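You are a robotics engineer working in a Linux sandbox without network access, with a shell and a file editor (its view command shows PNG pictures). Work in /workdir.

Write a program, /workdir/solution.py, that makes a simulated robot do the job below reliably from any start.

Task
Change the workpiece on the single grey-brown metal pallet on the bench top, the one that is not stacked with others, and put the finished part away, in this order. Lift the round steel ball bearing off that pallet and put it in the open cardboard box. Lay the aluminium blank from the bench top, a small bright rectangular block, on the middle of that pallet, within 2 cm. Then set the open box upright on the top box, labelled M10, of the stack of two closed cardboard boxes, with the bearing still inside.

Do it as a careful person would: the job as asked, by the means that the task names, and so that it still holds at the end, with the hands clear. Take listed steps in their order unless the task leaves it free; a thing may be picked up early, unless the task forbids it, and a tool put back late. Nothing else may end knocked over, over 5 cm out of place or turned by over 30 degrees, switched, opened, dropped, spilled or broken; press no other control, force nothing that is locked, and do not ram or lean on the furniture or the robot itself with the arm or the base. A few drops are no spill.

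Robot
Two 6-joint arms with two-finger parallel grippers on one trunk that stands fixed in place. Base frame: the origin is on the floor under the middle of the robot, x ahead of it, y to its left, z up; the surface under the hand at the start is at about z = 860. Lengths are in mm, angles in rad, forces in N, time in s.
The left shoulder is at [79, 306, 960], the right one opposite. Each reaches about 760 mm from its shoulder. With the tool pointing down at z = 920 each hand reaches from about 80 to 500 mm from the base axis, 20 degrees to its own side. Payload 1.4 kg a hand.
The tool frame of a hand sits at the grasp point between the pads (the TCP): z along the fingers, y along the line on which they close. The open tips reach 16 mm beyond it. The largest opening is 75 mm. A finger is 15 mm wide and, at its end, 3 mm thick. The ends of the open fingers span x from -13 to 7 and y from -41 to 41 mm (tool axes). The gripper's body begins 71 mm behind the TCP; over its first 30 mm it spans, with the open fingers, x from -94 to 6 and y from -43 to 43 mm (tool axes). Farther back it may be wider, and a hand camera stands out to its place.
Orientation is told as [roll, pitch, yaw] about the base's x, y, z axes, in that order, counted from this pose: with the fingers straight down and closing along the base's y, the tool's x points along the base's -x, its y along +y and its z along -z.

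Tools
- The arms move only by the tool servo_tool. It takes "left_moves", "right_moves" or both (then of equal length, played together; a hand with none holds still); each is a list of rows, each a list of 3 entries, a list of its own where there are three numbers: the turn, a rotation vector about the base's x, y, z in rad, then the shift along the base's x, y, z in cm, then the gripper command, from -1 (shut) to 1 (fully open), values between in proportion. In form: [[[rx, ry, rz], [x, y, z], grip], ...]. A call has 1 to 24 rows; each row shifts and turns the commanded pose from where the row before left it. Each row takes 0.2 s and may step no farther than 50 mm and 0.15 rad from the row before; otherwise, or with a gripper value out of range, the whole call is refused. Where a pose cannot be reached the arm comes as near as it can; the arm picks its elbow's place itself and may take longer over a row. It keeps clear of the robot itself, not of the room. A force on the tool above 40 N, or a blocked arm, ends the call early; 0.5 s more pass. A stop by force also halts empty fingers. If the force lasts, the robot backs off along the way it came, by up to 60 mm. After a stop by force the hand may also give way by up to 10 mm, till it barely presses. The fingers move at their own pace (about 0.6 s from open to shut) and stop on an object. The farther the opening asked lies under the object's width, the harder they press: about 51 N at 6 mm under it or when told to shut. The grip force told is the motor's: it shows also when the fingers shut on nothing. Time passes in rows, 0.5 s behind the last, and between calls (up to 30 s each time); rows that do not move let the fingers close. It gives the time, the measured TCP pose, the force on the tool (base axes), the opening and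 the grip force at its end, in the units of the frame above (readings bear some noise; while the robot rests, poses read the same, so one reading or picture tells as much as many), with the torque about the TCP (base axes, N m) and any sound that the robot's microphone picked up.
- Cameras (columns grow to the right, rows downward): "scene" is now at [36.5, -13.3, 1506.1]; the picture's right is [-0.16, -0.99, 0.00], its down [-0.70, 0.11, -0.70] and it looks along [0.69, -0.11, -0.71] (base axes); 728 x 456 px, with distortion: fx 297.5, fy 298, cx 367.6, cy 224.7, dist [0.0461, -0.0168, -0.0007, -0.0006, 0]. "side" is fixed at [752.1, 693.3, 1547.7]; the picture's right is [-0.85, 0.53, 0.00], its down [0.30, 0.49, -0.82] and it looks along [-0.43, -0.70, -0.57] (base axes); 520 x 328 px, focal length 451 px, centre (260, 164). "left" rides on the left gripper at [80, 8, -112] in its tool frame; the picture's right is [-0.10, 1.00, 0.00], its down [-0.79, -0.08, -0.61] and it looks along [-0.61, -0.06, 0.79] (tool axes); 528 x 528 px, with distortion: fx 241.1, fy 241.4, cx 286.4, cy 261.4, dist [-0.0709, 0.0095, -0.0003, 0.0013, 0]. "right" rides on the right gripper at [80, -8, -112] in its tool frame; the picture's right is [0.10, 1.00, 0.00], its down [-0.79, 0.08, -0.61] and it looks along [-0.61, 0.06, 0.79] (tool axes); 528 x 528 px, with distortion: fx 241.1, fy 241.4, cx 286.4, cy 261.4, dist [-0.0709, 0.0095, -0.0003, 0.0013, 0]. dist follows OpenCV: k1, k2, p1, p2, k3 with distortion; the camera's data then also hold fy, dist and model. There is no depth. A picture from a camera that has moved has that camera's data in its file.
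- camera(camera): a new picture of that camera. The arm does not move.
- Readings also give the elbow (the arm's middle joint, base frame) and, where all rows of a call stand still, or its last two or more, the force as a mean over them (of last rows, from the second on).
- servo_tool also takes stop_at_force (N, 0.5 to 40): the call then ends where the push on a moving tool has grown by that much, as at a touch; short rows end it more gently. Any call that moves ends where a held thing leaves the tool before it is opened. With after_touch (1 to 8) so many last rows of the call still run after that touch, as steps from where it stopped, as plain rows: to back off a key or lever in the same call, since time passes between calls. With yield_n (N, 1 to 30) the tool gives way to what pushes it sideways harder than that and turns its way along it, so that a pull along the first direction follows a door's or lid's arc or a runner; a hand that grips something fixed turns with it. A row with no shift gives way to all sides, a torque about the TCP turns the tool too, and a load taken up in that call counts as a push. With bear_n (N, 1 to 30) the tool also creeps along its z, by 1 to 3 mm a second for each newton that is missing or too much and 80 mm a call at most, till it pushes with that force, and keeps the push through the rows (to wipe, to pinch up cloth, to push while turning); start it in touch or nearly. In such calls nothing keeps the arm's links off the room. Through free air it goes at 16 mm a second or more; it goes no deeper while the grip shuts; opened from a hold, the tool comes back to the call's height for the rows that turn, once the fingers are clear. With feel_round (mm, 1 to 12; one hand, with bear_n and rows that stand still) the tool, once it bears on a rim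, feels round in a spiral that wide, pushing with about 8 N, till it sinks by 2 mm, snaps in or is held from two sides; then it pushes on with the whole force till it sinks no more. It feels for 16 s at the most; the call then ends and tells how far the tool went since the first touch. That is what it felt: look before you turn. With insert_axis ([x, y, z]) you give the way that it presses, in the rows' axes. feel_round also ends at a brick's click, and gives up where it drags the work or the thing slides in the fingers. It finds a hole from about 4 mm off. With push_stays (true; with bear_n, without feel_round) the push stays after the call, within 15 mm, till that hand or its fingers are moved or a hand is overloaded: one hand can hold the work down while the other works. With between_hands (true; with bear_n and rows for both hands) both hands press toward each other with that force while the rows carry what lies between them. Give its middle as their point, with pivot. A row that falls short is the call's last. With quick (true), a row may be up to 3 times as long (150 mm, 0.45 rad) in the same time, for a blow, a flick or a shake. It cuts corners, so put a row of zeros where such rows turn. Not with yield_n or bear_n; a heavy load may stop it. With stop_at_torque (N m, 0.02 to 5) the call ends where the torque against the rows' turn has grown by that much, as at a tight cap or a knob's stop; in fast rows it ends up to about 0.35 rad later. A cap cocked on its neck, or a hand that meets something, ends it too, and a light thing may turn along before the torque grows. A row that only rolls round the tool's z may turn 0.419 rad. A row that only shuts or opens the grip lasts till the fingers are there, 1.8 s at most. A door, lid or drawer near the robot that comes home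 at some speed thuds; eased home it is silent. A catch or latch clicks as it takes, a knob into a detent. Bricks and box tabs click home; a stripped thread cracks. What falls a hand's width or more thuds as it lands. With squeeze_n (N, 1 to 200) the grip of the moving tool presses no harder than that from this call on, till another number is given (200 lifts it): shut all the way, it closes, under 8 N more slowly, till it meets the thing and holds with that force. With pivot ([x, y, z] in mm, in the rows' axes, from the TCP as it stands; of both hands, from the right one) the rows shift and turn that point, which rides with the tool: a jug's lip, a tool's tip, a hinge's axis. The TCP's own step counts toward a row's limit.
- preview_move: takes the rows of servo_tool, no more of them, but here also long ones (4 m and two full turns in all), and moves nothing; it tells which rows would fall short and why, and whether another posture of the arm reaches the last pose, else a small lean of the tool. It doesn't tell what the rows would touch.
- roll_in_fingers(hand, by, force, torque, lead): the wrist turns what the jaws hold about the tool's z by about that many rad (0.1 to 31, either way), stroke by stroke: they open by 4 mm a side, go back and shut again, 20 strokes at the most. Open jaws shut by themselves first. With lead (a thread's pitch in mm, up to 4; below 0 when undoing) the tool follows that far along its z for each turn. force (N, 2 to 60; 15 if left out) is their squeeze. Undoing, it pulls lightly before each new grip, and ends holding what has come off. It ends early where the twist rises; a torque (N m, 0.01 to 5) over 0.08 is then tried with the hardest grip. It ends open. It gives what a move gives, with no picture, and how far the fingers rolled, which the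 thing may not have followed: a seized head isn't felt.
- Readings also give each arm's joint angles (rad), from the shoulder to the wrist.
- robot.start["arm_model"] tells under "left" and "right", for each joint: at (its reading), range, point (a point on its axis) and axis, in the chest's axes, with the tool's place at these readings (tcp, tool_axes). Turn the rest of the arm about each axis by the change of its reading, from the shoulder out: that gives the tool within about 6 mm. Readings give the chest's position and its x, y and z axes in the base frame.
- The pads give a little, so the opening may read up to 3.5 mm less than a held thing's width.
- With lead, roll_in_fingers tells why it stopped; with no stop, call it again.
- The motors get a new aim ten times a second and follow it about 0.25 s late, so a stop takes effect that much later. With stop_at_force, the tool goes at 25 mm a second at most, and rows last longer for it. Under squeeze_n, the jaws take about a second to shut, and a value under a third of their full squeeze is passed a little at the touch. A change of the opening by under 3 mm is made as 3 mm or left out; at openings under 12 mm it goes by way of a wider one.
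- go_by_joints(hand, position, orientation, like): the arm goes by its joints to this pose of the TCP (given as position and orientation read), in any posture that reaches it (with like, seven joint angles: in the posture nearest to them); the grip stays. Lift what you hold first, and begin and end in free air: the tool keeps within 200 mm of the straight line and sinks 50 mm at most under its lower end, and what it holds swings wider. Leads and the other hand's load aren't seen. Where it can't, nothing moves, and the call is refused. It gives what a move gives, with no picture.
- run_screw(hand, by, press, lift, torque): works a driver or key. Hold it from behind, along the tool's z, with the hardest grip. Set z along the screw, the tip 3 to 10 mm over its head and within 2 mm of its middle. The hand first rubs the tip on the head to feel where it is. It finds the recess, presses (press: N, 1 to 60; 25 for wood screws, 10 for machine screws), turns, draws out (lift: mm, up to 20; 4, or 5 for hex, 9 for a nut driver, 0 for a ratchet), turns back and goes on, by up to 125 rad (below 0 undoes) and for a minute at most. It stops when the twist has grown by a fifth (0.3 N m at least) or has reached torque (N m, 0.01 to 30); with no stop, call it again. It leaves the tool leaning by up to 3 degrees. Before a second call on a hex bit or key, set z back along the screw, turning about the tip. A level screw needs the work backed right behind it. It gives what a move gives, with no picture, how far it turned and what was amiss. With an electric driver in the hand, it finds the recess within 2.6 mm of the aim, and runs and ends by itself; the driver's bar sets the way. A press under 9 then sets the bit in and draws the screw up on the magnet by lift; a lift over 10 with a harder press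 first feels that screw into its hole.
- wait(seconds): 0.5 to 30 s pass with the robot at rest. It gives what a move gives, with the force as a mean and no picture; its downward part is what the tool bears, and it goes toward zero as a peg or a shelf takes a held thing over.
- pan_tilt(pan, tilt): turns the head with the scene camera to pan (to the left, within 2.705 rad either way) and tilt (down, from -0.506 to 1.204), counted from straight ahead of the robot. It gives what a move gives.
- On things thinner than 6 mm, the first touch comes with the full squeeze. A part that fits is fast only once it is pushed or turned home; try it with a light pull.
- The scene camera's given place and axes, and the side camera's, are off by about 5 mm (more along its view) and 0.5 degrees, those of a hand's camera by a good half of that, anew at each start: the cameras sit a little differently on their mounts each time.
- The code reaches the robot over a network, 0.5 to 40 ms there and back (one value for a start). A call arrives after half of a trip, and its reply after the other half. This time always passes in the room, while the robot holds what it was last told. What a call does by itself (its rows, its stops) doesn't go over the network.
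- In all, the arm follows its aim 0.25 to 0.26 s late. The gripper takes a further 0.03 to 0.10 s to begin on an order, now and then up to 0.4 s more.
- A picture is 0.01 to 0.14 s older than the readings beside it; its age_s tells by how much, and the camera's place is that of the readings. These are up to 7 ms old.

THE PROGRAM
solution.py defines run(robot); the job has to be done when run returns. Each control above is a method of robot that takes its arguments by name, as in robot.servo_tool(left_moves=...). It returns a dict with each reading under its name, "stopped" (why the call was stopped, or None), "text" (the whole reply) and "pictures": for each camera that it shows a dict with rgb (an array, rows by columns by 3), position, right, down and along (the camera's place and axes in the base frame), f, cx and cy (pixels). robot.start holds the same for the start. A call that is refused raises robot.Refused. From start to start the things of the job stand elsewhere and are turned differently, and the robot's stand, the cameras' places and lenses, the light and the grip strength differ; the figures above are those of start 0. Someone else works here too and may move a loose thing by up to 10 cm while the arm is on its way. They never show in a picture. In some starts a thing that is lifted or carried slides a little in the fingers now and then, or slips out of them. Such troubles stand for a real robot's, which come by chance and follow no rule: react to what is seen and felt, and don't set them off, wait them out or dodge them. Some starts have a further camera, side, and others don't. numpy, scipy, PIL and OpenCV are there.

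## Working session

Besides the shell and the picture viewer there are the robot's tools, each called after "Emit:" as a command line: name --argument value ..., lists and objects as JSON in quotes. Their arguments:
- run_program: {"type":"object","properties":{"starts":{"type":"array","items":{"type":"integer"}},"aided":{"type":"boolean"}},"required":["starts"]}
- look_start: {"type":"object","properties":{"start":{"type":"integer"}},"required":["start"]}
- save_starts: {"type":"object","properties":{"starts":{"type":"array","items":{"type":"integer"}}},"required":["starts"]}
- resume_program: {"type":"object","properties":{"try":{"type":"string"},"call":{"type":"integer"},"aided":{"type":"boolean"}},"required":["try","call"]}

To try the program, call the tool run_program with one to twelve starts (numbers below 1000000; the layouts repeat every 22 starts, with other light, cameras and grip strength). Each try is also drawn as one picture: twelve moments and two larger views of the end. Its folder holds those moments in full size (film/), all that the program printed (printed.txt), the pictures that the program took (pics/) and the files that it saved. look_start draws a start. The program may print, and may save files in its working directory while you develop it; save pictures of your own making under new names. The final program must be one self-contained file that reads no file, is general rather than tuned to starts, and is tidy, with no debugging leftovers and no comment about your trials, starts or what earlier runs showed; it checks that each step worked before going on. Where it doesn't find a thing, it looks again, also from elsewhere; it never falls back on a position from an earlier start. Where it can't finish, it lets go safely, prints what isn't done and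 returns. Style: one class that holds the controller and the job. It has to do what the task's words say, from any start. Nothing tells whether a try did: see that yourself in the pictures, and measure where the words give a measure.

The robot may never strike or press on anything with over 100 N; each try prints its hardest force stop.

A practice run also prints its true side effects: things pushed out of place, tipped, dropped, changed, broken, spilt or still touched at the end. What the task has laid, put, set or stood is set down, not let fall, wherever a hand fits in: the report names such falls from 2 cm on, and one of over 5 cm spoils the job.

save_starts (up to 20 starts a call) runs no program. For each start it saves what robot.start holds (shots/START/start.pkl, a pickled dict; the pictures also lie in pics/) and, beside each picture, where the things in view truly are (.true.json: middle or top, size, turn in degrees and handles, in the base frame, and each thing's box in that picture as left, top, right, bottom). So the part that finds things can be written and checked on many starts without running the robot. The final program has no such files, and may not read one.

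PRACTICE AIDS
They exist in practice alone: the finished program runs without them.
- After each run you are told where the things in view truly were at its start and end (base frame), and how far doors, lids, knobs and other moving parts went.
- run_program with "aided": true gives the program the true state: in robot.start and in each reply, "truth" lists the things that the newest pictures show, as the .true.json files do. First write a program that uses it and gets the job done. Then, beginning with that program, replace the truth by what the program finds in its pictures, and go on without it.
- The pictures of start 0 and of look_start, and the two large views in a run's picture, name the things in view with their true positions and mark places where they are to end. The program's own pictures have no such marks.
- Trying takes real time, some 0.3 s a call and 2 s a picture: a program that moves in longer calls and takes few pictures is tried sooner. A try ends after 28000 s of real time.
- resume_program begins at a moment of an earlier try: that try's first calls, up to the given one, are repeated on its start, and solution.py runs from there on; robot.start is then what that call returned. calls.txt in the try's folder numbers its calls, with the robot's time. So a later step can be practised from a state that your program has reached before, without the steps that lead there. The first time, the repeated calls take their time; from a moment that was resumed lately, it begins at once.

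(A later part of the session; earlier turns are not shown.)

```bash
cd /workdir/dev && cat p1_head.py
```

```text
"""Change the workpiece on the single pallet and put the finished part away.

The head camera finds the things; the hand cameras refine their places and, in the
same filter, the errors of the arms and of the camera mounts.  Every move is checked
against a model of the arm and the things, and every step is checked in a picture.
Lengths are in mm, angles in rad, poses are 4 x 4 matrices in the base frame.
"""
from types import SimpleNamespace

import cv2
import numpy as np
from scipy import ndimage
from scipy.spatial.transform import Rotation

DEG = np.pi / 180
BENCH = 860.0
BEARING_STEP, BLANK_STEP, BOX_STEP = "bearing into the box", "blank onto the pallet", "box onto the stack"
ROUNDS = 20
SIDES = {"left": 1, "right": -1}
FULL_OPENING = 75.0
FINGERS_DOWN = np.diag([-1.0, 1.0, -1.0])

# Arm: base turn, shoulder, elbow, wrist pitch, wrist yaw, roll.
UPPER_ARM, FOREARM, WRIST = 264.0, np.array([245.0, 0.0, 60.0]), 74.0
WRIST_TO_TCP = np.array([44.0, 0.0, 166.3])
HAND_CAMERA = np.array([80.0, 0.0, -112.0])
JOINT_LOW = np.array([-2.5, -1.5, 0.55, -1.53, -1.53, -2.05])
JOINT_HIGH = np.array([2.5, 2.05, 3.0, 1.53, 1.53, 2.05])
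JOINT_WEIGHT = np.array([1, 1, 0.5, 1, 1, 1])

# Cross sections of the hand in tool axes: z, x from, x to, and thickness or half width.
FINGER = [(16, -5, 5, 3), (0, -18, 5, 8), (-20, -34, 5, 15), (-42, -62, 5, 25),
          (-55, -95, 5, 37), (-71, -95, 5, 37)]
PALM = [(-71, -94, 6, 45), (-101, -94, 6, 45), (-102, -74, -14, 30), (-150, -74, -14, 30)]
# Outline of a finger as its own camera sees it: x, distance from the pad, z.
FINGER_INNER = [(0, 0, 16.4), (-16, 0, 1.4), (-27, 0, -13.6), (-40.5, 0, -33.6)]
FINGER_OUTER = [(3, 5.5, 12.4), (3, 8.5, -3.6), (3, 15.6, -23.6), (3, 24, -43.6)]

# Length, width and height of the things; their frames lie in the middle of their foot.
SIZES = {"top box": (200, 130, 70), "lower box": (200, 130, 70), "box": (200, 160, 80),
         "pallet": (215, 200, 32), "blank": (60, 40, 20), "bearing": (52, 52, 15)}
WALL = 4.0
PALLET_CHAMFER = 21.0
SEAL_RADII = (16.5, 22.3)

# Grasps: the lowest corner of a fingertip and the spot that pinches small things, in tool axes.
TIP, PINCH = np.array([4.0, 0.0, 16.0]), np.array([-3.0, 0.0, 8.0])
TIP_GAP = {"bearing": 2.5, "blank": 4.0}
GRIP_DEPTH = 26.0
WALL_OPENING = 44.0
CARRY_GAP = 30.0
SAFE_MARGIN = 80.0
SKID = 4.0


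def turn(axis, angle):
    """Rotation matrices about axis 0, 1 or 2 for an angle or an array of angles."""
    angle = np.asarray(angle, float)
    i, j = (axis + 1) % 3, (axis + 2) % 3
    out = np.zeros(angle.shape + (3, 3))
    out[..., axis, axis] = 1
    out[..., i, i] = out[..., j, j] = np.cos(angle)
    out[..., j, i] = np.sin(angle)
    out[..., i, j] = -np.sin(angle)
    return out


def pose(place=(0, 0, 0), axes=np.eye(3)):
    place, axes = np.asarray(place, float), np.asarray(axes, float)
    out = np.zeros(np.broadcast_shapes(place.shape[:-1], axes.shape[:-2]) + (4, 4))
    out[..., :3, :3], out[..., :3, 3], out[..., 3, 3] = axes, place, 1
    return out


def tool_axes(heading, tilt):
    """Axes of a tool that closes level and leans by tilt from straight down toward heading."""
    return turn(2, heading) @ turn(1, -np.asarray(tilt)) @ FINGERS_DOWN


def nudged(frame, step):
    """The frame shifted by step[:3] and turned about its origin by step[3:]."""
    return pose(frame[:3, 3] + step[:3], Rotation.from_rotvec(step[3:]).as_matrix() @ frame[:3, :3])


def difference(start, end):
    """The step that nudges start to end."""
    spin = Rotation.from_matrix(end[:3, :3] @ start[:3, :3].T).as_rotvec()
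    return np.r_[end[:3, 3] - start[:3, 3], spin]


def near(first, second, shift, spin):
    step = difference(first, second)
    return np.linalg.norm(step[:3]) < shift and np.linalg.norm(step[3:]) < spin


def raised(frame, height):
    return pose(np.multiply.outer(height, (0, 0, 1))) @ frame


def backed_off(tool, up, back=0.0, lean=0.0):
    """Tool poses lifted by up, drawn back against their heading and leaning further by lean."""
    ahead = np.cross(tool[..., :3, 1], (0, 0, 1))
    place = tool[..., :3, 3] + np.multiply.outer(up, (0, 0, 1)) - np.asarray(back)[..., None] * ahead
    return pose(place, tool[..., :3, :3] @ turn(1, -np.asarray(lean)))


def tilt_of(frame):
    """The angle between a frame's z and the vertical, up or down."""
    return np.arccos(np.minimum(np.abs(frame[..., 2, 2]), 1))


def yaw_of(frame):
    return np.arctan2(frame[..., 1, 0], frame[..., 0, 0])


def levelled(frame):
    return pose(frame[:3, 3], turn(2, yaw_of(frame)))


def outward(frame, points):
    """Points given in the frame, in the base frame."""
    return np.asarray(points, float) @ np.swapaxes(frame[..., :3, :3], -1, -2) + frame[..., None, :3, 3]


def inward(frame, points):
    """Points given in the base frame, in the frame."""
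    return (np.asarray(points, float) - frame[..., None, :3, 3]) @ frame[..., :3, :3]


def unit(vectors):
    return vectors / np.maximum(np.linalg.norm(vectors, axis=-1, keepdims=True), 1e-9)


def arm_base(hand):
    return np.array([60.0, 300.0 * SIDES[hand], 960.0])


def forward(hand, joints):
    """Elbow frame, wrist pitch joint, wrist frame and tool pose at these joint angles."""
    swing, shoulder, elbow, pitch, yaw, roll = np.moveaxis(joints, -1, 0)
    plane = turn(2, swing)
    at_elbow = arm_base(hand) + plane @ [20, 0, 0] + plane @ turn(1, shoulder) @ [0, 0, UPPER_ARM]
    forearm = plane @ turn(1, shoulder + elbow - np.pi / 2)
    at_pitch = at_elbow + forearm @ FOREARM
    link = plane @ turn(1, shoulder + elbow + pitch - np.pi)
    at_wrist = at_pitch + link @ [0, 0, -WRIST]
    axes = link @ turn(0, yaw) @ turn(2, roll) @ FINGERS_DOWN
    return pose(at_elbow, forearm), at_pitch, pose(at_wrist, link), pose(at_wrist + axes @ WRIST_TO_TCP, axes)


def inverse(hand, tool):
    """Joint angles for tool poses; out of reach, the elbow angle falls under its range."""
    x, y, z = np.moveaxis(tool[..., :3, 3] - tool[..., :3, :3] @ WRIST_TO_TCP - arm_base(hand), -1, 0)
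    swing = np.arctan2(y, x)
    rest = turn(2, -swing) @ tool[..., :3, :3] @ FINGERS_DOWN
    lean = np.arctan2(rest[..., 0, 2], rest[..., 2, 2])
    out, up = np.hypot(x, y) - 20 + WRIST * np.sin(lean), z + WRIST * np.cos(lean)
    lower = np.linalg.norm(FOREARM)
    cosine = (out ** 2 + up ** 2 - UPPER_ARM ** 2 - lower ** 2) / (2 * UPPER_ARM * lower)
    bend = np.arccos(np.clip(cosine, -1, 1))
    shoulder = np.arctan2(out, up) - np.arctan2(lower * np.sin(bend), UPPER_ARM + lower * np.cos(bend))
    elbow = bend + np.arctan2(FOREARM[2], FOREARM[0])
    return np.stack([swing, shoulder, elbow, np.pi + lean - shoulder - elbow,
                     np.arcsin(np.clip(-rest[..., 1, 2], -1, 1)),
                     np.arctan2(rest[..., 1, 0], rest[..., 1, 1])], -1)


def rectangle(length, width):
    return np.array([(1, 1), (-1, 1), (-1, -1), (1, -1)]) * (length / 2, width / 2)


def circle(radius, count=24):
    angles = np.arange(count) * 2 * np.pi / count
    return radius * np.c_[np.cos(angles), np.sin(angles)]


def outline(name):
    """Corners of a thing as seen from above, counter-clockwise."""
    length, width, _ = SIZES[name]
    if name == "bearing":
        return circle(length / 2)
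    if name == "pallet":
        cut = 2 * PALLET_CHAMFER
        corners = np.r_[rectangle(length - cut, width), rectangle(length, width - cut)]
        return corners[np.argsort(np.arctan2(corners[:, 1], corners[:, 0]))]
    return rectangle(length, width)


def at_height(corners, z):
    return np.c_[corners, np.full(len(corners), float(z))]


def upper_face(name, axes):
    """Corners of the face of a thing that looks up when it is turned to these axes."""
    size, axis = np.array(SIZES[name]), np.abs(axes[2]).argmax()
    if name != "blank":
        return at_height(outline(name), size[2])
    corners = np.insert(rectangle(*np.delete(size, axis)), axis, np.sign(axes[2, axis]) * size[axis] / 2, 1)
    return corners + (0, 0, size[2] / 2)


def loop(points):
    return list(zip(points, np.roll(points, -1, 0)))


def ring(corners, z):
    return loop(at_height(corners, z))


def posts(corners, low, high):
    return list(zip(at_height(corners, low), at_height(corners, high)))


def edge_samples(lines, spacing, dark_side=None):
    """Rows of point, piece of edge and, where known, the direction to the edge's dark side."""
    rows = []
    for start, end in np.array(lines, float):
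        count = max(1, round(np.linalg.norm(end - start) / spacing))
        for share in (np.arange(count) + 0.5) / count:
            point = start + share * (end - start)
            rows.append([point, (end - start) / count, dark_side(point) if dark_side else np.zeros(3)])
    return np.array(rows)


def model_edges(name):
    length, width, height = SIZES[name]
    corners = outline(name)
    if name == "bearing":
        inner, outer = (ring(circle(radius), 0) + ring(circle(radius), height) for radius in SEAL_RADII)
        return np.r_[edge_samples(inner, 9, lambda p: unit(p * (1, 1, 0))),
                     edge_samples(outer, 9, lambda p: unit(p * (-1, -1, 0)))]
    lines = ring(corners, height)
    if name != "pallet":
        lines += ring(corners, 0) + posts(corners, 0, height)
    if name == "box":
        inside = rectangle(length - 2 * WALL, width - 2 * WALL)
        lines += ring(inside, height) + ring(inside, WALL) + posts(inside, WALL, height)
    return edge_samples(lines, 3 if name == "blank" else 7)


def finger_edges(opening):
    rows = []
    for side in (-1, 1):
        for border, inside in ((FINGER_INNER, (0, side, 0)), (FINGER_OUTER, (0, -side, 0))):
            points = (np.array(border, float) + (0, opening / 2, 0)) * (1, side, 1)
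            rows.append(edge_samples(list(zip(points, points[1:])), 2.5, lambda _, way=inside: way))
    return np.concatenate(rows)


def model_blocks(name):
    """The thing as blocks: rows of middle and half size."""
    x, y, z = np.array(SIZES[name]) / 2
    w = WALL / 2
    if name == "box":
        return np.array([[(0, 0, w), (x, y, w)]] + [[(s * (x - w), 0, z), (w, y, z)] for s in (-1, 1)]
                        + [[(0, s * (y - w), z), (x, w, z)] for s in (-1, 1)])
    if name == "pallet":
        return np.array([[(0, 0, z), (x - PALLET_CHAMFER, y, z)], [(0, 0, z), (x, y - PALLET_CHAMFER, z)]])
    return np.array([[(0, 0, z), (x, y, z)]])


def hand_sections(opening):
    """The two fingers and the palm, each as a stack of four-cornered cross sections."""
    def section(z, x0, x1, y0, y1):
        return [(x0, y0, z), (x1, y0, z), (x1, y1, z), (x0, y1, z)]
    fingers = [[section(z, x0, x1, side * opening / 2, side * (opening / 2 + thick))
                for z, x0, x1, thick in FINGER] for side in (-1, 1)]
    palm = [section(z, x0, x1, -half, half) for z, x0, x1, half in PALM]
    return [np.array(part, float) for part in fingers + [palm]]


def hand_points(opening):
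    """Points all over the fingers and the palm, in tool axes."""
    points = []
    for part in hand_sections(opening):
        for front, back in zip(part, part[1:]):
            for share in np.linspace(0, 1, int(np.abs(back - front).max() / 16) + 1, endpoint=False):
                corners = front + share * (back - front)
                points += [corners, edge_samples(loop(corners), 22)[:, 0]]
    return np.concatenate(points)


def body_points(name):
    """Points on the foot and top outlines of a thing."""
    corners = outline(name)
    lines = ring(corners, 0) + ring(corners, SIZES[name][2])
    return np.r_[np.array(lines)[:, 0], edge_samples(lines, 16)[:, 0]]


def foot_of(name, frame):
    """The height of a thing's lowest point."""
    return outward(frame, BODIES[name])[:, 2].min()


def distance_to(name, frame, points):
    """Distance of points from a thing; negative inside it."""
    local = (points - frame[:3, 3]) @ frame[:3, :3]
    nearest = np.inf
    for middle, half in BLOCKS[name]:
        beyond = np.abs(local - middle) - half
        nearest = np.minimum(nearest, np.linalg.norm(np.maximum(beyond, 0), axis=-1) + np.minimum(beyond.max(-1), 0))
    return nearest


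def line(start, end, count):
    """Poses on the straight way from start to end, both included."""
    step = difference(start, end)
    share = np.linspace(0, 1, count)[:, None]
    return pose(start[:3, 3] + share * step[:3], Rotation.from_rotvec(share * step[3:]).as_matrix() @ start[:3, :3])


def length_of(way):
    return np.linalg.norm(np.diff(way[:, :3, 3], axis=0), axis=1).sum()


def combinations(*choices):
    return [grid.ravel() for grid in np.meshgrid(*choices, indexing="ij")]


EDGES = {name: model_edges(name) for name in SIZES}
BLOCKS = {name: model_blocks(name) for name in SIZES}
BODIES = {name: body_points(name) for name in SIZES}

# The filter's state, six numbers to a slot, and how well each is known at first.
SLOTS = ["scene mount"] + [f"{hand} {part}" for hand in SIDES for part in ("joints", "drift", "mount")] + list(SIZES)
SLOT = {name: slice(6 * i, 6 * i + 6) for i, name in enumerate(SLOTS)}
FIRST_SPREAD = {"scene mount": (5, 5, 8, 0.6 * DEG, 0.6 * DEG, 0.6 * DEG),
                "joints": np.array([0.7, 0.7, 1.0, 2.5, 2.5, 2.0]) * DEG,
                "drift": (5, 5, 7, 0.4 * DEG, 0.4 * DEG, 0.4 * DEG),
                "mount": (3, 3, 4, 0.35 * DEG, 0.35 * DEG, 0.35 * DEG)}

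# How much less sure the filter gets of an arm that moves, of a resting thing, and of a held one that creeps or slides.
DRIFT = (2, 2, 2, 0.4 * DEG, 0.4 * DEG, 0.4 * DEG)
RESTLESS = (1.5, 1.5, 0, 0, 0, 0.7 * DEG)
CREEP = (1.5, 1, 1.5, 0.8 * DEG, 1 * DEG, 0.8 * DEG)
SLIDE = (7, 1.5, 7, 2.5 * DEG, 5 * DEG, 2.5 * DEG)

# Finding: the middle and size of the searched area, and how well a thing has to suit a picture.
WORK_AREA = (600, 0), (720, 1240)
FARTHEST = 810.0
GOOD_FIT, CLOSE_FIT, CLEAR_GAIN = 0.55, 0.8, 4.0
PLAIN_VIEW = 130.0
LEAST_WORTH = {"top box": 1.6, "box": 1.6, "pallet": 1.42, "blank": 1.58, "bearing": 1.45}
HEAD_VIEWS = [(0.0, 0.9), (-0.35, 0.75), (0.35, 0.75)]

# A part that has fallen may lean or stand on edge, somewhere in an area round the place of its fall.
TIPPED = 20 * DEG
FALL_AREAS = {"bearing": (400, 400), "blank": (170, 170)}
TIPPED_AXES = {
    "bearing": [turn(2, way * DEG) @ turn(1, tilt * DEG) for way in range(0, 360, 15) for tilt in (42, 58, 74, 90)],
    "blank": [turn(axis, tilt * DEG) for axis in (0, 1) for tilt in (34, 52, 70, 90)]}

# Moving: mm to a row, and where the hands wait and look out.
SLOW, STEADY, BRISK = 12.0, 22.0, 40.0
PARKS = {hand: pose((210, 490 * side, 1080), tool_axes(50 * DEG * side, 20 * DEG)) for hand, side in SIDES.items()}
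LOOKOUTS = {"left": pose((330, 200, 1130), tool_axes(-25 * DEG, 35 * DEG)),
            "right": pose((330, -200, 1100), tool_axes(25 * DEG, 30 * DEG))}
```

```bash
cd /workdir/dev && cat p3_plan.py
```

```text
    # ------------------------------------------------------------------ planning

    def joint_margin(self, hand, tools):
        """How far the joints stay from their limits and the arm from full stretch."""
        joints = self.joints_for(hand, tools) - self.errors[hand + " joints"]
        return np.minimum((joints - JOINT_LOW) * JOINT_WEIGHT, JOINT_HIGH - joints).min(-1)

    def clearance(self, hand, tools, opening, things, floor=None):
        """The least distance of hand and arm from the things; the fingers may come down on floor."""
        points = outward(tools, hand_points(opening))
        if floor is not None:
            points[..., 2] = np.maximum(points[..., 2], floor + 18)
        middles, radii = self.arm_balls(hand, tools)
        points = np.concatenate([points, middles], -2)
        nearest = points[..., 2] - BENCH
        for name, frame in things.items():
            nearest = np.minimum(nearest, distance_to(name, frame, points))
        return (nearest - np.r_[np.zeros(points.shape[-2] - len(radii)), radii]).min(-1)

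    def load_room(self, hand, tools, things):
        """The least distance of the held thing from the things."""
        points = outward(tools @ self.held[hand].grip, BODIES[self.held[hand].name])
        return np.min([distance_to(name, frame, points).min(-1) for name, frame in things.items()], 0)

    def easiest(self, hand, options, cost, opening, things, floor=None):
        """Of options, each a run of tool poses, the best one's number and its ease (1 is ample, 0 none)."""
        ease = np.minimum(self.joint_margin(hand, options).min(1) / 0.18, 1)
        order = np.argsort(cost - ease)
        order = order[ease[order] > 0]
        best, best_ease, best_worth = None, -1.0, -np.inf
        for first in range(0, min(len(order), 240), 16):
            batch = order[first:first + 16]
            if ease[batch[0]] - cost[batch[0]] <= best_worth:
                break
            room = self.clearance(hand, options[batch], opening, things, floor).min(1)
            for number, value in zip(batch, np.minimum(ease[batch], (room - 3) / 14)):
                if value > 0 and value - cost[number] > best_worth:
                    best, best_ease, best_worth = number, value, value - cost[number]
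        return best, best_ease

    @staticmethod
    def without(things, *names):
        return {name: frame for name, frame in things.items() if name not in names}

    def plan_pick(self, hand, name, things, tilt_wanted):
        """How to take the bearing or the blank with the fingertips: a pose above it and one at it."""
        thing, others = things[name], self.without(things, name)
        headings = np.arange(0, 360, 10) * DEG if name == "bearing" else yaw_of(thing) + np.arange(4) * np.pi / 2
        heading, tilt, lean = combinations(headings, np.arange(0, 46, 4) * DEG, np.array([0, 8, 16]) * DEG)
        axes = tool_axes(heading, tilt)
        place = thing[:3, 3] - axes @ PINCH
        place[:, 2] = thing[2, 3] + TIP_GAP[name] - (axes @ TIP)[:, 2]
        at = pose(place, axes)
        above = backed_off(at, 70.0, 70 * lean, lean)
        lengthwise = (name == "blank") & (np.abs(np.sin(heading - yaw_of(thing))) > 0.5)
        cost = (0.9 * np.abs(tilt - tilt_wanted) + 0.3 * lean + 0.45 * lengthwise
                + 0.08 * np.abs(inverse(hand, at)[:, 5]))
        options = np.stack([above, backed_off(at, 35.0, 35 * lean, lean / 2), at], 1)
        best = SimpleNamespace(ease=-1.0, worth=-np.inf)
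        for spare, most in ((24, 1.0), (12, 0.4)):
            for wide in set(lengthwise) if best.ease < 0.2 else ():
                chosen = np.flatnonzero(lengthwise == wide)
                width = SIZES[name][0 if wide else 1]
                opening = min(width + spare, FULL_OPENING)
                number, ease = self.easiest(hand, options[chosen], cost[chosen], opening, others, thing[2, 3])
                if number is not None and ease - cost[chosen[number]] > best.worth:
                    k = chosen[number]
                    best = SimpleNamespace(above=above[k], at=at[k], width=width, opening=opening, tilt=tilt[k],
                                           ease=min(ease, most), worth=ease - cost[k])
        return best

    def plan_lay(self, hand, name, things, spots, spot_cost, rise, grip=None):
        """How to lay a small thing on one of the spots; grip is its pose in the tool, if held already."""
        tilts = np.arange(0, 42, 4) * DEG
        if grip is not None:
            level = np.arctan2(-grip[0, 2], -grip[2, 2])
            tilts = level + np.arange(-24, 25, 4) * DEG
            tilts = tilts[tilts > -10 * DEG]
        toward = spots[0] - arm_base(hand)
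        headings = np.arctan2(toward[1], toward[0]) + np.arange(-96, 97, 8) * DEG
        spot, heading, tilt, lean = combinations(np.arange(len(spots)), headings, tilts, np.array([0, 8, 16]) * DEG)
        axes = tool_axes(heading, tilt)
        middle, lowest = PINCH, TIP[None]
        if grip is not None:
            middle = outward(grip, [(0, 0, SIZES[name][2] / 2)])[0]
            lowest = np.r_[lowest, outward(grip, BODIES[name])]
        place = spots[spot] - axes @ middle
        place[:, 2] = spots[spot, 2] - (axes @ lowest.T)[:, 2].min(1)
        at = pose(place, axes)
        above = backed_off(at, rise, 0.0, lean)
        cost = spot_cost[spot] + 0.3 * lean + 0.08 * np.abs(inverse(hand, at)[:, 5])
        cost += 0.4 * np.abs(tilt - 22 * DEG) if grip is None else 1.5 * np.abs(tilt - level)
        options = np.stack([above, backed_off(at, rise / 2, 0.0, lean / 2), at], 1)
        k, ease = self.easiest(hand, options, cost, SIZES[name][1] + 10, self.without(things, name), spots[0, 2])
        if k is None:
            return SimpleNamespace(ease=-1.0)
        return SimpleNamespace(above=above[k], at=at[k], tilt=tilt[k], ease=ease)

    def plan_into_box(self, hand, things, grip=None):
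        x, y = combinations(np.arange(-36, 37, 12), np.arange(-24, 25, 12))
        spots = outward(things["box"], np.c_[x, y, np.full(len(x), WALL)])
        return self.plan_lay(hand, "bearing", things, spots, np.hypot(x, y) / 200, SIZES["box"][2] + 18.0, grip)

    def plan_onto_pallet(self, hand, things, grip=None):
        """How to lay the blank on the pallet's middle; the soft wrist skids ahead a little as it comes to rest."""
        spots = outward(things["pallet"], [(0, 0, SIZES["pallet"][2])])
        spots += SKID * unit((arm_base(hand) - spots) * (1, 1, 0))
        return self.plan_lay(hand, "blank", self.without(things, "bearing"), spots, np.zeros(1), 35.0, grip)

    def plan_aside(self, hand, things, grip=None):
        """How to lay the blank on bare bench top within easy reach, away from the gap between pallet and stack."""
        x, y = combinations(np.arange(300, 701, 20), np.arange(-600, 201, 20))
        spots = np.c_[x, y, np.full(len(x), BENCH)]
        from_gap = np.linalg.norm(spots - (things["pallet"] + things["lower box"])[:3, 3] / 2, axis=1)
        free = (self.bench_margin(spots) > 50) & (from_gap > 280)
        for name, frame in self.without(things, "blank").items():
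            free &= distance_to(name, frame, spots) > 70
        stretch = np.maximum(np.linalg.norm((spots - arm_base(hand))[:, :2], axis=1) - 470, 0)
        cost = (np.linalg.norm(spots - things["blank"][:3, 3], axis=1) / 500 + stretch / 100)[free]
        nearest = np.argsort(cost)[:8]
        if not len(nearest):
            return SimpleNamespace(ease=-1.0)
        return self.plan_lay(hand, "blank", things, spots[free][nearest], cost[nearest], 60.0, grip)

    def plan_lift(self, hand, way):
        """A way up with the held thing, bent in from the bench's edge as far as there is room."""
        held, tool = self.held[hand], self.true_pose(hand)
        x, y = combinations(np.arange(-60, 61, 15), np.arange(-60, 61, 15))
        shifts = pose(np.c_[x, y, np.zeros(len(x))])
        first = line(raised(tool, 10.0), way[0], 3)
        options = np.stack([pose(share * shifts[:, :3, 3]) @ stage
                            for share, stage in zip((0, 0.5, 1, 1), [*first, way[-1]])], 1)
        margin = self.bench_margin((options[:, 2:] @ held.grip)[..., :3, 3]).min(1)
        others = self.without(self.things, held.name)
        rooms = self.load_room(hand, options, others)
        cost = np.maximum(SAFE_MARGIN - margin, 0) / 40 + np.hypot(x, y) / 300
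        cost += np.maximum(np.minimum(rooms[len(x) // 2], 15) - rooms, 0).max(1) / 4
        number, _ = self.easiest(hand, options, cost, self.width(hand), others, held.home[2, 3])
        return way if number is None or cost[number] >= cost[len(x) // 2] else list(options[number])

    def plan_stroke(self, name, things, start, end):
        """Tool poses by which shut fingertips come down at start, sweep a part along to end and go up again."""
        heading, tilt, side = combinations(np.arange(-135, 136, 15) * DEG, np.arange(0, 41, 8) * DEG,
                                           np.arange(-24, 25, 12) * DEG)
        axes = tool_axes(heading, tilt) @ turn(0, side)
        sweep = [pose(spot - axes @ TIP, axes) for spot in np.linspace(start, end, 9)]
        rise = 85.0 if self.support_of(name) == "box" else 50.0
        options = np.stack([raised(sweep[0], rise), *sweep, raised(sweep[-1], rise)], 1)
        overhang = np.maximum(axes[:, :, 2] @ unit((start - end) * (1, 1, 0)), 0)
        best = SimpleNamespace(ease=-1.0, worth=-np.inf)
        for hand in SIDES:
            cost = (0.5 * np.abs(tilt - 16 * DEG) + 0.5 * np.abs(side) + overhang
                    + 0.15 * np.abs(inverse(hand, sweep[0])[:, 5]))
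            k, ease = self.easiest(hand, options, cost, 0.0, self.without(things, name), start[2] - 7)
            if k is not None and ease - cost[k] > best.worth:
                best = SimpleNamespace(hand=hand, stroke=options[k, [0, 1, -2, -1]], ease=ease, worth=ease - cost[k])
        return best

    def plan_topple(self, name, things):
        """A stroke that pushes a tipped part over onto even ground; the low blank slides unless the stroke climbs."""
        thing, pallet = things[name], things["pallet"]
        heights = outward(thing, BODIES[name])[:, 2]
        middle = outward(thing, [(0, 0, SIZES[name][2] / 2)])[0]
        middle[2] = min(heights.max() - 10, heights.min() + 39)
        if distance_to("pallet", pallet, middle) < 70:
            middle[2] = max(middle[2], pallet[2, 3] + SIZES["pallet"][2] + 5)
        sides = (1, -1) if tilt_of(thing) > 75 * DEG else (np.sign(thing[2, 2]),)
        plans = []
        for side, climbs in zip(*combinations(sides, {"blank": (True, False)}.get(name, (False,)))):
            facing = side * unit(thing[:3, 2] * (1, 1, 0))
            start, end = middle - 48 * facing, middle + 20 * facing
            if climbs:
                start[2], end[2] = heights.min() + 10, heights.min() + 58
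            landing = (middle + 50 * facing) * (1, 1, 0) + (0, 0, BENCH + 10)
            uneven = (distance_to("pallet", pallet, landing) < 0) != (self.support_of(name) == "pallet")
            plans.append(self.plan_stroke(name, things, start, end))
            plans[-1].worth += 0.7 * climbs - uneven - max(1 - self.bench_margin(landing) / SAFE_MARGIN, 0)
        return max(plans, key=lambda plan: plan.worth)

    def plan_drag(self, name, things, tilt_wanted):
        """A stroke that slides a hemmed-in part to where it can be picked; the bearing is drawn by its bore."""
        thing, others = things[name], self.without(things, name)
        middle = thing[:3, 3] + (0, 0, 7)
        behind, short = (0, 0) if name == "bearing" else (50, 25)
        best = SimpleNamespace(ease=-1.0, worth=-1.0)
        for length, angle in zip(*combinations((35.0, 60.0, 90.0, 125.0), np.arange(0, 360, 10) * DEG)):
            way = turn(2, angle)[:, 0]
            slid = pose(np.outer(np.linspace(0, length, 8), way)) @ thing
            body = outward(raised(slid, 6.0), BODIES[name])
            rooms = np.min([distance_to(other, frame, body).min(1) for other, frame in others.items()], 0)
            if (rooms.min() < min(rooms[0], 4) - 3 or self.bench_margin(slid[-1, :3, 3]) < 45
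                    or self.support_of(name, slid[-1]) != self.support_of(name)):
                continue
            there = self.plan_pick("right", name, {**things, name: slid[-1]}, tilt_wanted).ease
            if there > max(best.worth + length / 400, 0):
                plan = self.plan_stroke(name, things, middle - behind * way, middle + (length - short) * way)
                plan.ease = min(plan.ease, there)
                plan.worth = plan.ease - length / 400
                best = plan if plan.worth > best.worth else best
            if best.worth > 0.45:
                break
        return best

    def plan_take(self, name, things, lay):
        """How the right hand takes a part that is to be laid by this plan, or first pushes it flat."""
        if lay.ease <= 0:
            return lay
        if self.tipped(name):
            return self.plan_topple(name, things)
        return self.plan_pick("right", name, things, lay.tilt)

    def plan_bearing(self, things):
        lay = self.plan_into_box("right", things)
        plan = self.plan_take("bearing", things, lay)
        plan.ease = min(plan.ease, lay.ease)
        return plan

    def plan_blank(self, things):
        return self.plan_take("blank", things, self.plan_onto_pallet("right", things))

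    @staticmethod
    def wall_grips(offsets, depths):
        """Tool poses in the box's frame that pinch a wall, leaning along it, and how awkward each is."""
        length, width, height = SIZES["box"]
        tilts = np.arange(16, 69, 4) * DEG
        quarter, side, offset, depth, tilt = combinations(np.arange(4), (-1, 1), offsets, depths, tilts)
        across = np.where(quarter % 2, length, width) / 2 - WALL / 2
        along = np.where(quarter % 2, width, length) / 2
        place = np.einsum("nij,jn->ni", turn(2, quarter * np.pi / 2), [offset * along, side * across, height - depth])
        cost = (0.12 * (quarter % 2) + 0.6 * np.abs(offset) + 0.015 * (GRIP_DEPTH - depth)
                + 0.4 * np.maximum(tilt - 36 * DEG, 0))
        return pose(place, tool_axes(quarter * np.pi / 2, tilt)), cost

    def plan_grips(self, hand, things, offsets=(0.0,), depths=(GRIP_DEPTH,)):
        """The wall grips with which a hand can take the box where it stands, the best first."""
        grips, cost = self.wall_grips(offsets, depths)
        at = things["box"] @ grips
        picks = np.stack([backed_off(at, 62.0, 35.0), backed_off(at, 30.0, 15.0), raised(at, 20.0), at], 1)
        ease = np.minimum(self.joint_margin(hand, picks).min(1) / 0.18, 1)
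        for k in np.flatnonzero(ease > 0):
            room = self.clearance(hand, picks[k], WALL_OPENING, self.without(things, "bearing")).min()
            ease[k] = min(ease[k], (room - 3) / 14)
        return [SimpleNamespace(hand=hand, grip=grips[k], ease=ease[k], cost=cost[k])
                for k in np.argsort(cost - ease) if ease[k] > 0]

    def plan_box(self, takes, things, goals, goal_cost):
        """By which of these ways to take the box it is best set at one of the goals."""
        best = SimpleNamespace(ease=-1.0, worth=-np.inf)
        for take in takes:
            if take.ease - take.cost > best.worth:
                goal, ease = self.plan_set(take.hand, things, goals, goal_cost, take.grip)
                ease = min(ease, take.ease)
                worth = -np.inf if goal is None else ease - take.cost - goal_cost[goal]
                if worth > best.worth and self.carry_way(take.hand, things, take.grip, goals[goal]):
                    best = SimpleNamespace(hand=take.hand, grip=take.grip, goal=goals[goal], ease=ease, worth=worth)
        return best

    def plan_set(self, hand, things, goals, goal_cost, grip):
        """At which of the goals the box, held so, is set down and left most easily."""
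        at = goals @ grip
        over = raised(at, CARRY_GAP if goals[0, 2, 3] > BENCH + 20 else 15.0)
        options = np.stack([backed_off(at, 50.0, 45.0), over, at], 1)
        return self.easiest(hand, options, goal_cost, WALL_OPENING, self.without(things, "box", "bearing"))

    @staticmethod
    def stack_goals(things):
        """Poses of the box on the top box; square on it is best."""
        angle = np.arange(0, 360, 7.5) * DEG
        goals = things["top box"] @ pose((0, 0, SIZES["top box"][2]), turn(2, angle))
        return goals, 0.25 * np.abs(np.sin(angle))

    def plan_stacking(self, things):
        return self.plan_box(self.plan_grips("left", things), things, *self.stack_goals(things))

    def free_places(self, things):
        """Poses of the box on bare bench top, well off the other things."""
        x, y, angle = combinations(np.arange(400, 701, 12), np.arange(-150, 201, 12), np.arange(0, 180, 15) * DEG)
        places = pose(np.c_[x, y, np.full(len(x), BENCH)], turn(2, angle))
        x, y = combinations(np.linspace(-0.5, 0.5, 11), np.linspace(-0.5, 0.5, 9))
        foot = outward(places, np.c_[x * SIZES["box"][0], y * SIZES["box"][1], np.full(len(x), 8.0)])
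        free = self.bench_margin(foot).min(1) > 12
        for name, frame in self.without(things, "box", *self.contents()).items():
            level = foot[free] * (1, 1, 0) + (0, 0, frame[2, 3] + 5)
            free[free] = distance_to(name, frame, level).min(1) > 22
        return places[free]

    def ease_of(self, things, steps, floor=0.0):
        """The ease of the hardest of these steps; anything under floor is as good as none."""
        planners = {BEARING_STEP: self.plan_bearing, BLANK_STEP: self.plan_blank, BOX_STEP: self.plan_stacking}
        ease = 1.0
        for step in steps:
            if ease > floor:
                ease = min(ease, planners[step](things).ease)
        return max(ease, 0.0)

    def plan_shift(self, things, steps, at_least):
        """How to move the box to a place on the bench where these steps have at least this ease."""
        places = self.free_places(things)
        takes = {hand: self.plan_grips(hand, things, (0.0, -0.25, -0.45, -0.65), (GRIP_DEPTH, 14.0))[:24]
                 for hand in SIDES}
        right, left = (places[:, :2, 3] - arm_base(hand)[:2] for hand in ("right", "left"))
        askew = np.abs(np.sin(yaw_of(places) - np.arctan2(left[:, 1], left[:, 0])))
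        guess = (np.maximum(np.linalg.norm(right, axis=1) - 535, 0) / 50
                 + np.maximum(np.linalg.norm(left, axis=1) - 600, 0) / 80
                 + 0.25 * askew + np.linalg.norm(places[:, :3, 3] - things["box"][:3, 3], axis=1) / 600)
        best, best_worth = None, at_least
        for number in range(min(len(places), 60)):
            k = guess.argmin()
            close = np.linalg.norm(places[:, :3, 3] - places[k, :3, 3], axis=1) < 25
            guess[close] += 0.25 * np.cos(yaw_of(places[close]) - yaw_of(places[k])) ** 2
            guess[k] = np.inf
            there = self.ease_of({**things, "box": places[k]}, steps, best_worth)
            if there <= best_worth:
                continue
            goals = places[k] @ pose((0, 0, 0), turn(2, [0, np.pi]))
            swing = 0.1 * (1 - np.cos(yaw_of(goals) - yaw_of(things["box"])))
            for hand in SIDES:
                plan = self.plan_box(takes[hand], things, goals, swing)
                plan.worth = min(there, 0.5 * plan.worth + 0.65, plan.ease + 0.2)
                if plan.ease > 0.1 and plan.worth > best_worth:
                    best, best_worth = plan, plan.worth
            if best_worth > 0.95 - number / 150:
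                break
        return best

    def carry_way(self, hand, things, grip, goal):
        """Tool poses that take the box, upright, from where it is to just over the goal; None if there are none."""
        start, others = things["box"], self.without(things, "box", *self.contents())
        home = unit((arm_base(hand) - start[:3, 3]) * (1, 1, 0))
        aside = np.cross(home, (0, 0, 1))
        best, best_worth = None, 0.0
        for gap in (CARRY_GAP,) if goal[2, 3] > BENCH + 20 else (20.0, 60.0):
            end = raised(goal, gap)
            first = raised(start, max(BENCH + 20 - start[2, 3], 0))
            for share, nearer, across in zip(*combinations((0, 1, 2, 4), (0, 30, 60, 100, 150), (0, -30, 30, -60, 60))):
                via = line(first, end, 5)[share]
                via[:3, 3] += nearer * home + across * aside
                via[2, 3] = max(end[2, 3], first[2, 3])
                overhang = max(70 - self.bench_margin(via[:3, 3]), 0)
                cost = gap / 200 + (nearer + abs(across)) / 1000 + overhang / 200
                if 1 - cost <= best_worth:
                    continue
                boxes = np.r_[line(first, via, 8), line(via, end, 8)]
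                ease = min(self.joint_margin(hand, boxes @ grip).min() / 0.12, 1)
                if ease - cost <= best_worth:
                    continue
                points = outward(boxes, BODIES["box"])
                rooms = np.min([distance_to(name, frame, points).min(1) for name, frame in others.items()], 0)
                rooms = np.minimum(rooms, self.clearance(hand, boxes @ grip, WALL, others))
                ease = min(ease, 1 - self.lack_of_room(boxes, rooms, 28.0) / 30)
                if rooms.min() > min(rooms[0] - 1, 4) and ease - cost > best_worth:
                    best, best_worth = [first @ grip, via @ grip, end @ grip], ease - cost
        return best

    @staticmethod
    def lack_of_room(way, rooms, ample):
        """By how much a way stays nearer to things than ample, though it has left its ends."""
        from_ends = np.linalg.norm(way[:, None, :3, 3] - way[[0, -1], :3, 3], axis=2)
        return (np.minimum((rooms[[0, -1]] + 0.15 * from_ends).min(1), ample) - rooms).max()

    def plan_peer(self, hand, spot, swing, slant):
        """A tool pose from which the hand's camera sees a spot, swung off the arm's line and slanted off the plumb."""
        toward = spot - arm_base(hand)
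        heading = np.arctan2(toward[1], toward[0]) + swing
        distance, tilt, off_axis = combinations(np.arange(220, 401, 30.0), np.arange(16, 49, 4) * DEG, (0, 15 * DEG))
        axes, sight = tool_axes(heading, tilt), tool_axes(heading, tilt + off_axis)[:, :, 2]
        tools = pose(spot - distance[:, None] * sight - axes @ HAND_CAMERA, axes)
        cost = 2 * np.abs(tilt + off_axis - slant) - off_axis
        number, _ = self.easiest(hand, tools[:, None], cost, FULL_OPENING, self.things)
        return LOOKOUTS[hand] if number is None else tools[number]

    def route(self, hand, goal):
        """Tool poses along a way by the joints to the goal that keeps off the things."""
        start = self.true_pose(hand)
        a, b = inverse(hand, start), inverse(hand, goal)
        lifted = [backed_off(line(start, goal, 5)[k], up, back, lean * DEG)
                  for up in (25.0, 60.0, 110.0, 170.0) for k in (0, 1, 2, 3, 4)
                  for back, lean in ((0.0, 0), (30.0, 10), (80.0, 20))]
        vias = np.r_[[(a + b) / 2], inverse(hand, np.array(lifted))[self.joint_margin(hand, np.array(lifted)) > 0.03]]
        share = np.linspace(0, 1, 12)[:, None]
        ways = forward(hand, np.concatenate([a + share * (vias - a)[:, None],
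                                             vias[:, None] + share[1:] * (b - vias)[:, None]], 1))[3]
        best = self.safest_carry(hand, ways) if self.held[hand] else self.shortest_free(hand, ways)
        return list(best[1:-1]) + [goal]

    def shortest_free(self, hand, ways):
        """The shortest of the ways on which an empty hand has ample room, or else the roomiest."""
        best, best_lack = None, np.inf
        for way in sorted(ways, key=length_of):
            lack = max(self.lack_of_room(way, self.clearance(hand, way, self.width(hand), self.things), 40.0),
                       self.lack_of_room(way, (way[:, 2, 3] - BENCH) / 2, 65.0) * 2 - 10)
            if lack < best_lack:
                best, best_lack = way, lack
            if lack < 3:
                break
        return best

    def safest_carry(self, hand, ways):
        """Of the ways and flat arches over the first, one that carries a part clear, low and off the bench's edge."""
        held = self.held[hand]
        things = self.without(self.things, held.name)
        share = np.linspace(0, 1, ways.shape[1])
        arch = np.minimum(5 * np.minimum(share, 1 - share), 1)
        arches = np.array([backed_off(ways[0], up * arch, back * arch, lean * DEG * arch) for up, back, lean
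                           in zip(*combinations((0, 15, 30, 45, 60), (20, 0, -20, -40, -60), (0, 8, 16)))])

        def risk(way):
            rooms = np.minimum(self.clearance(hand, way, self.width(hand), things), self.load_room(hand, way, things))
            margins = self.bench_margin((way @ held.grip)[:, :3, 3])
            return (max(self.lack_of_room(way, rooms, 24.0), 0) + self.lack_of_room(way, margins, SAFE_MARGIN) / 6
                    + way[:, 2, 3].max() / 10 + length_of(way) / 40)
        return min([*ways, *arches[self.joint_margin(hand, arches)[:, 1:-1].min(1) > 0.03]], key=risk)
```

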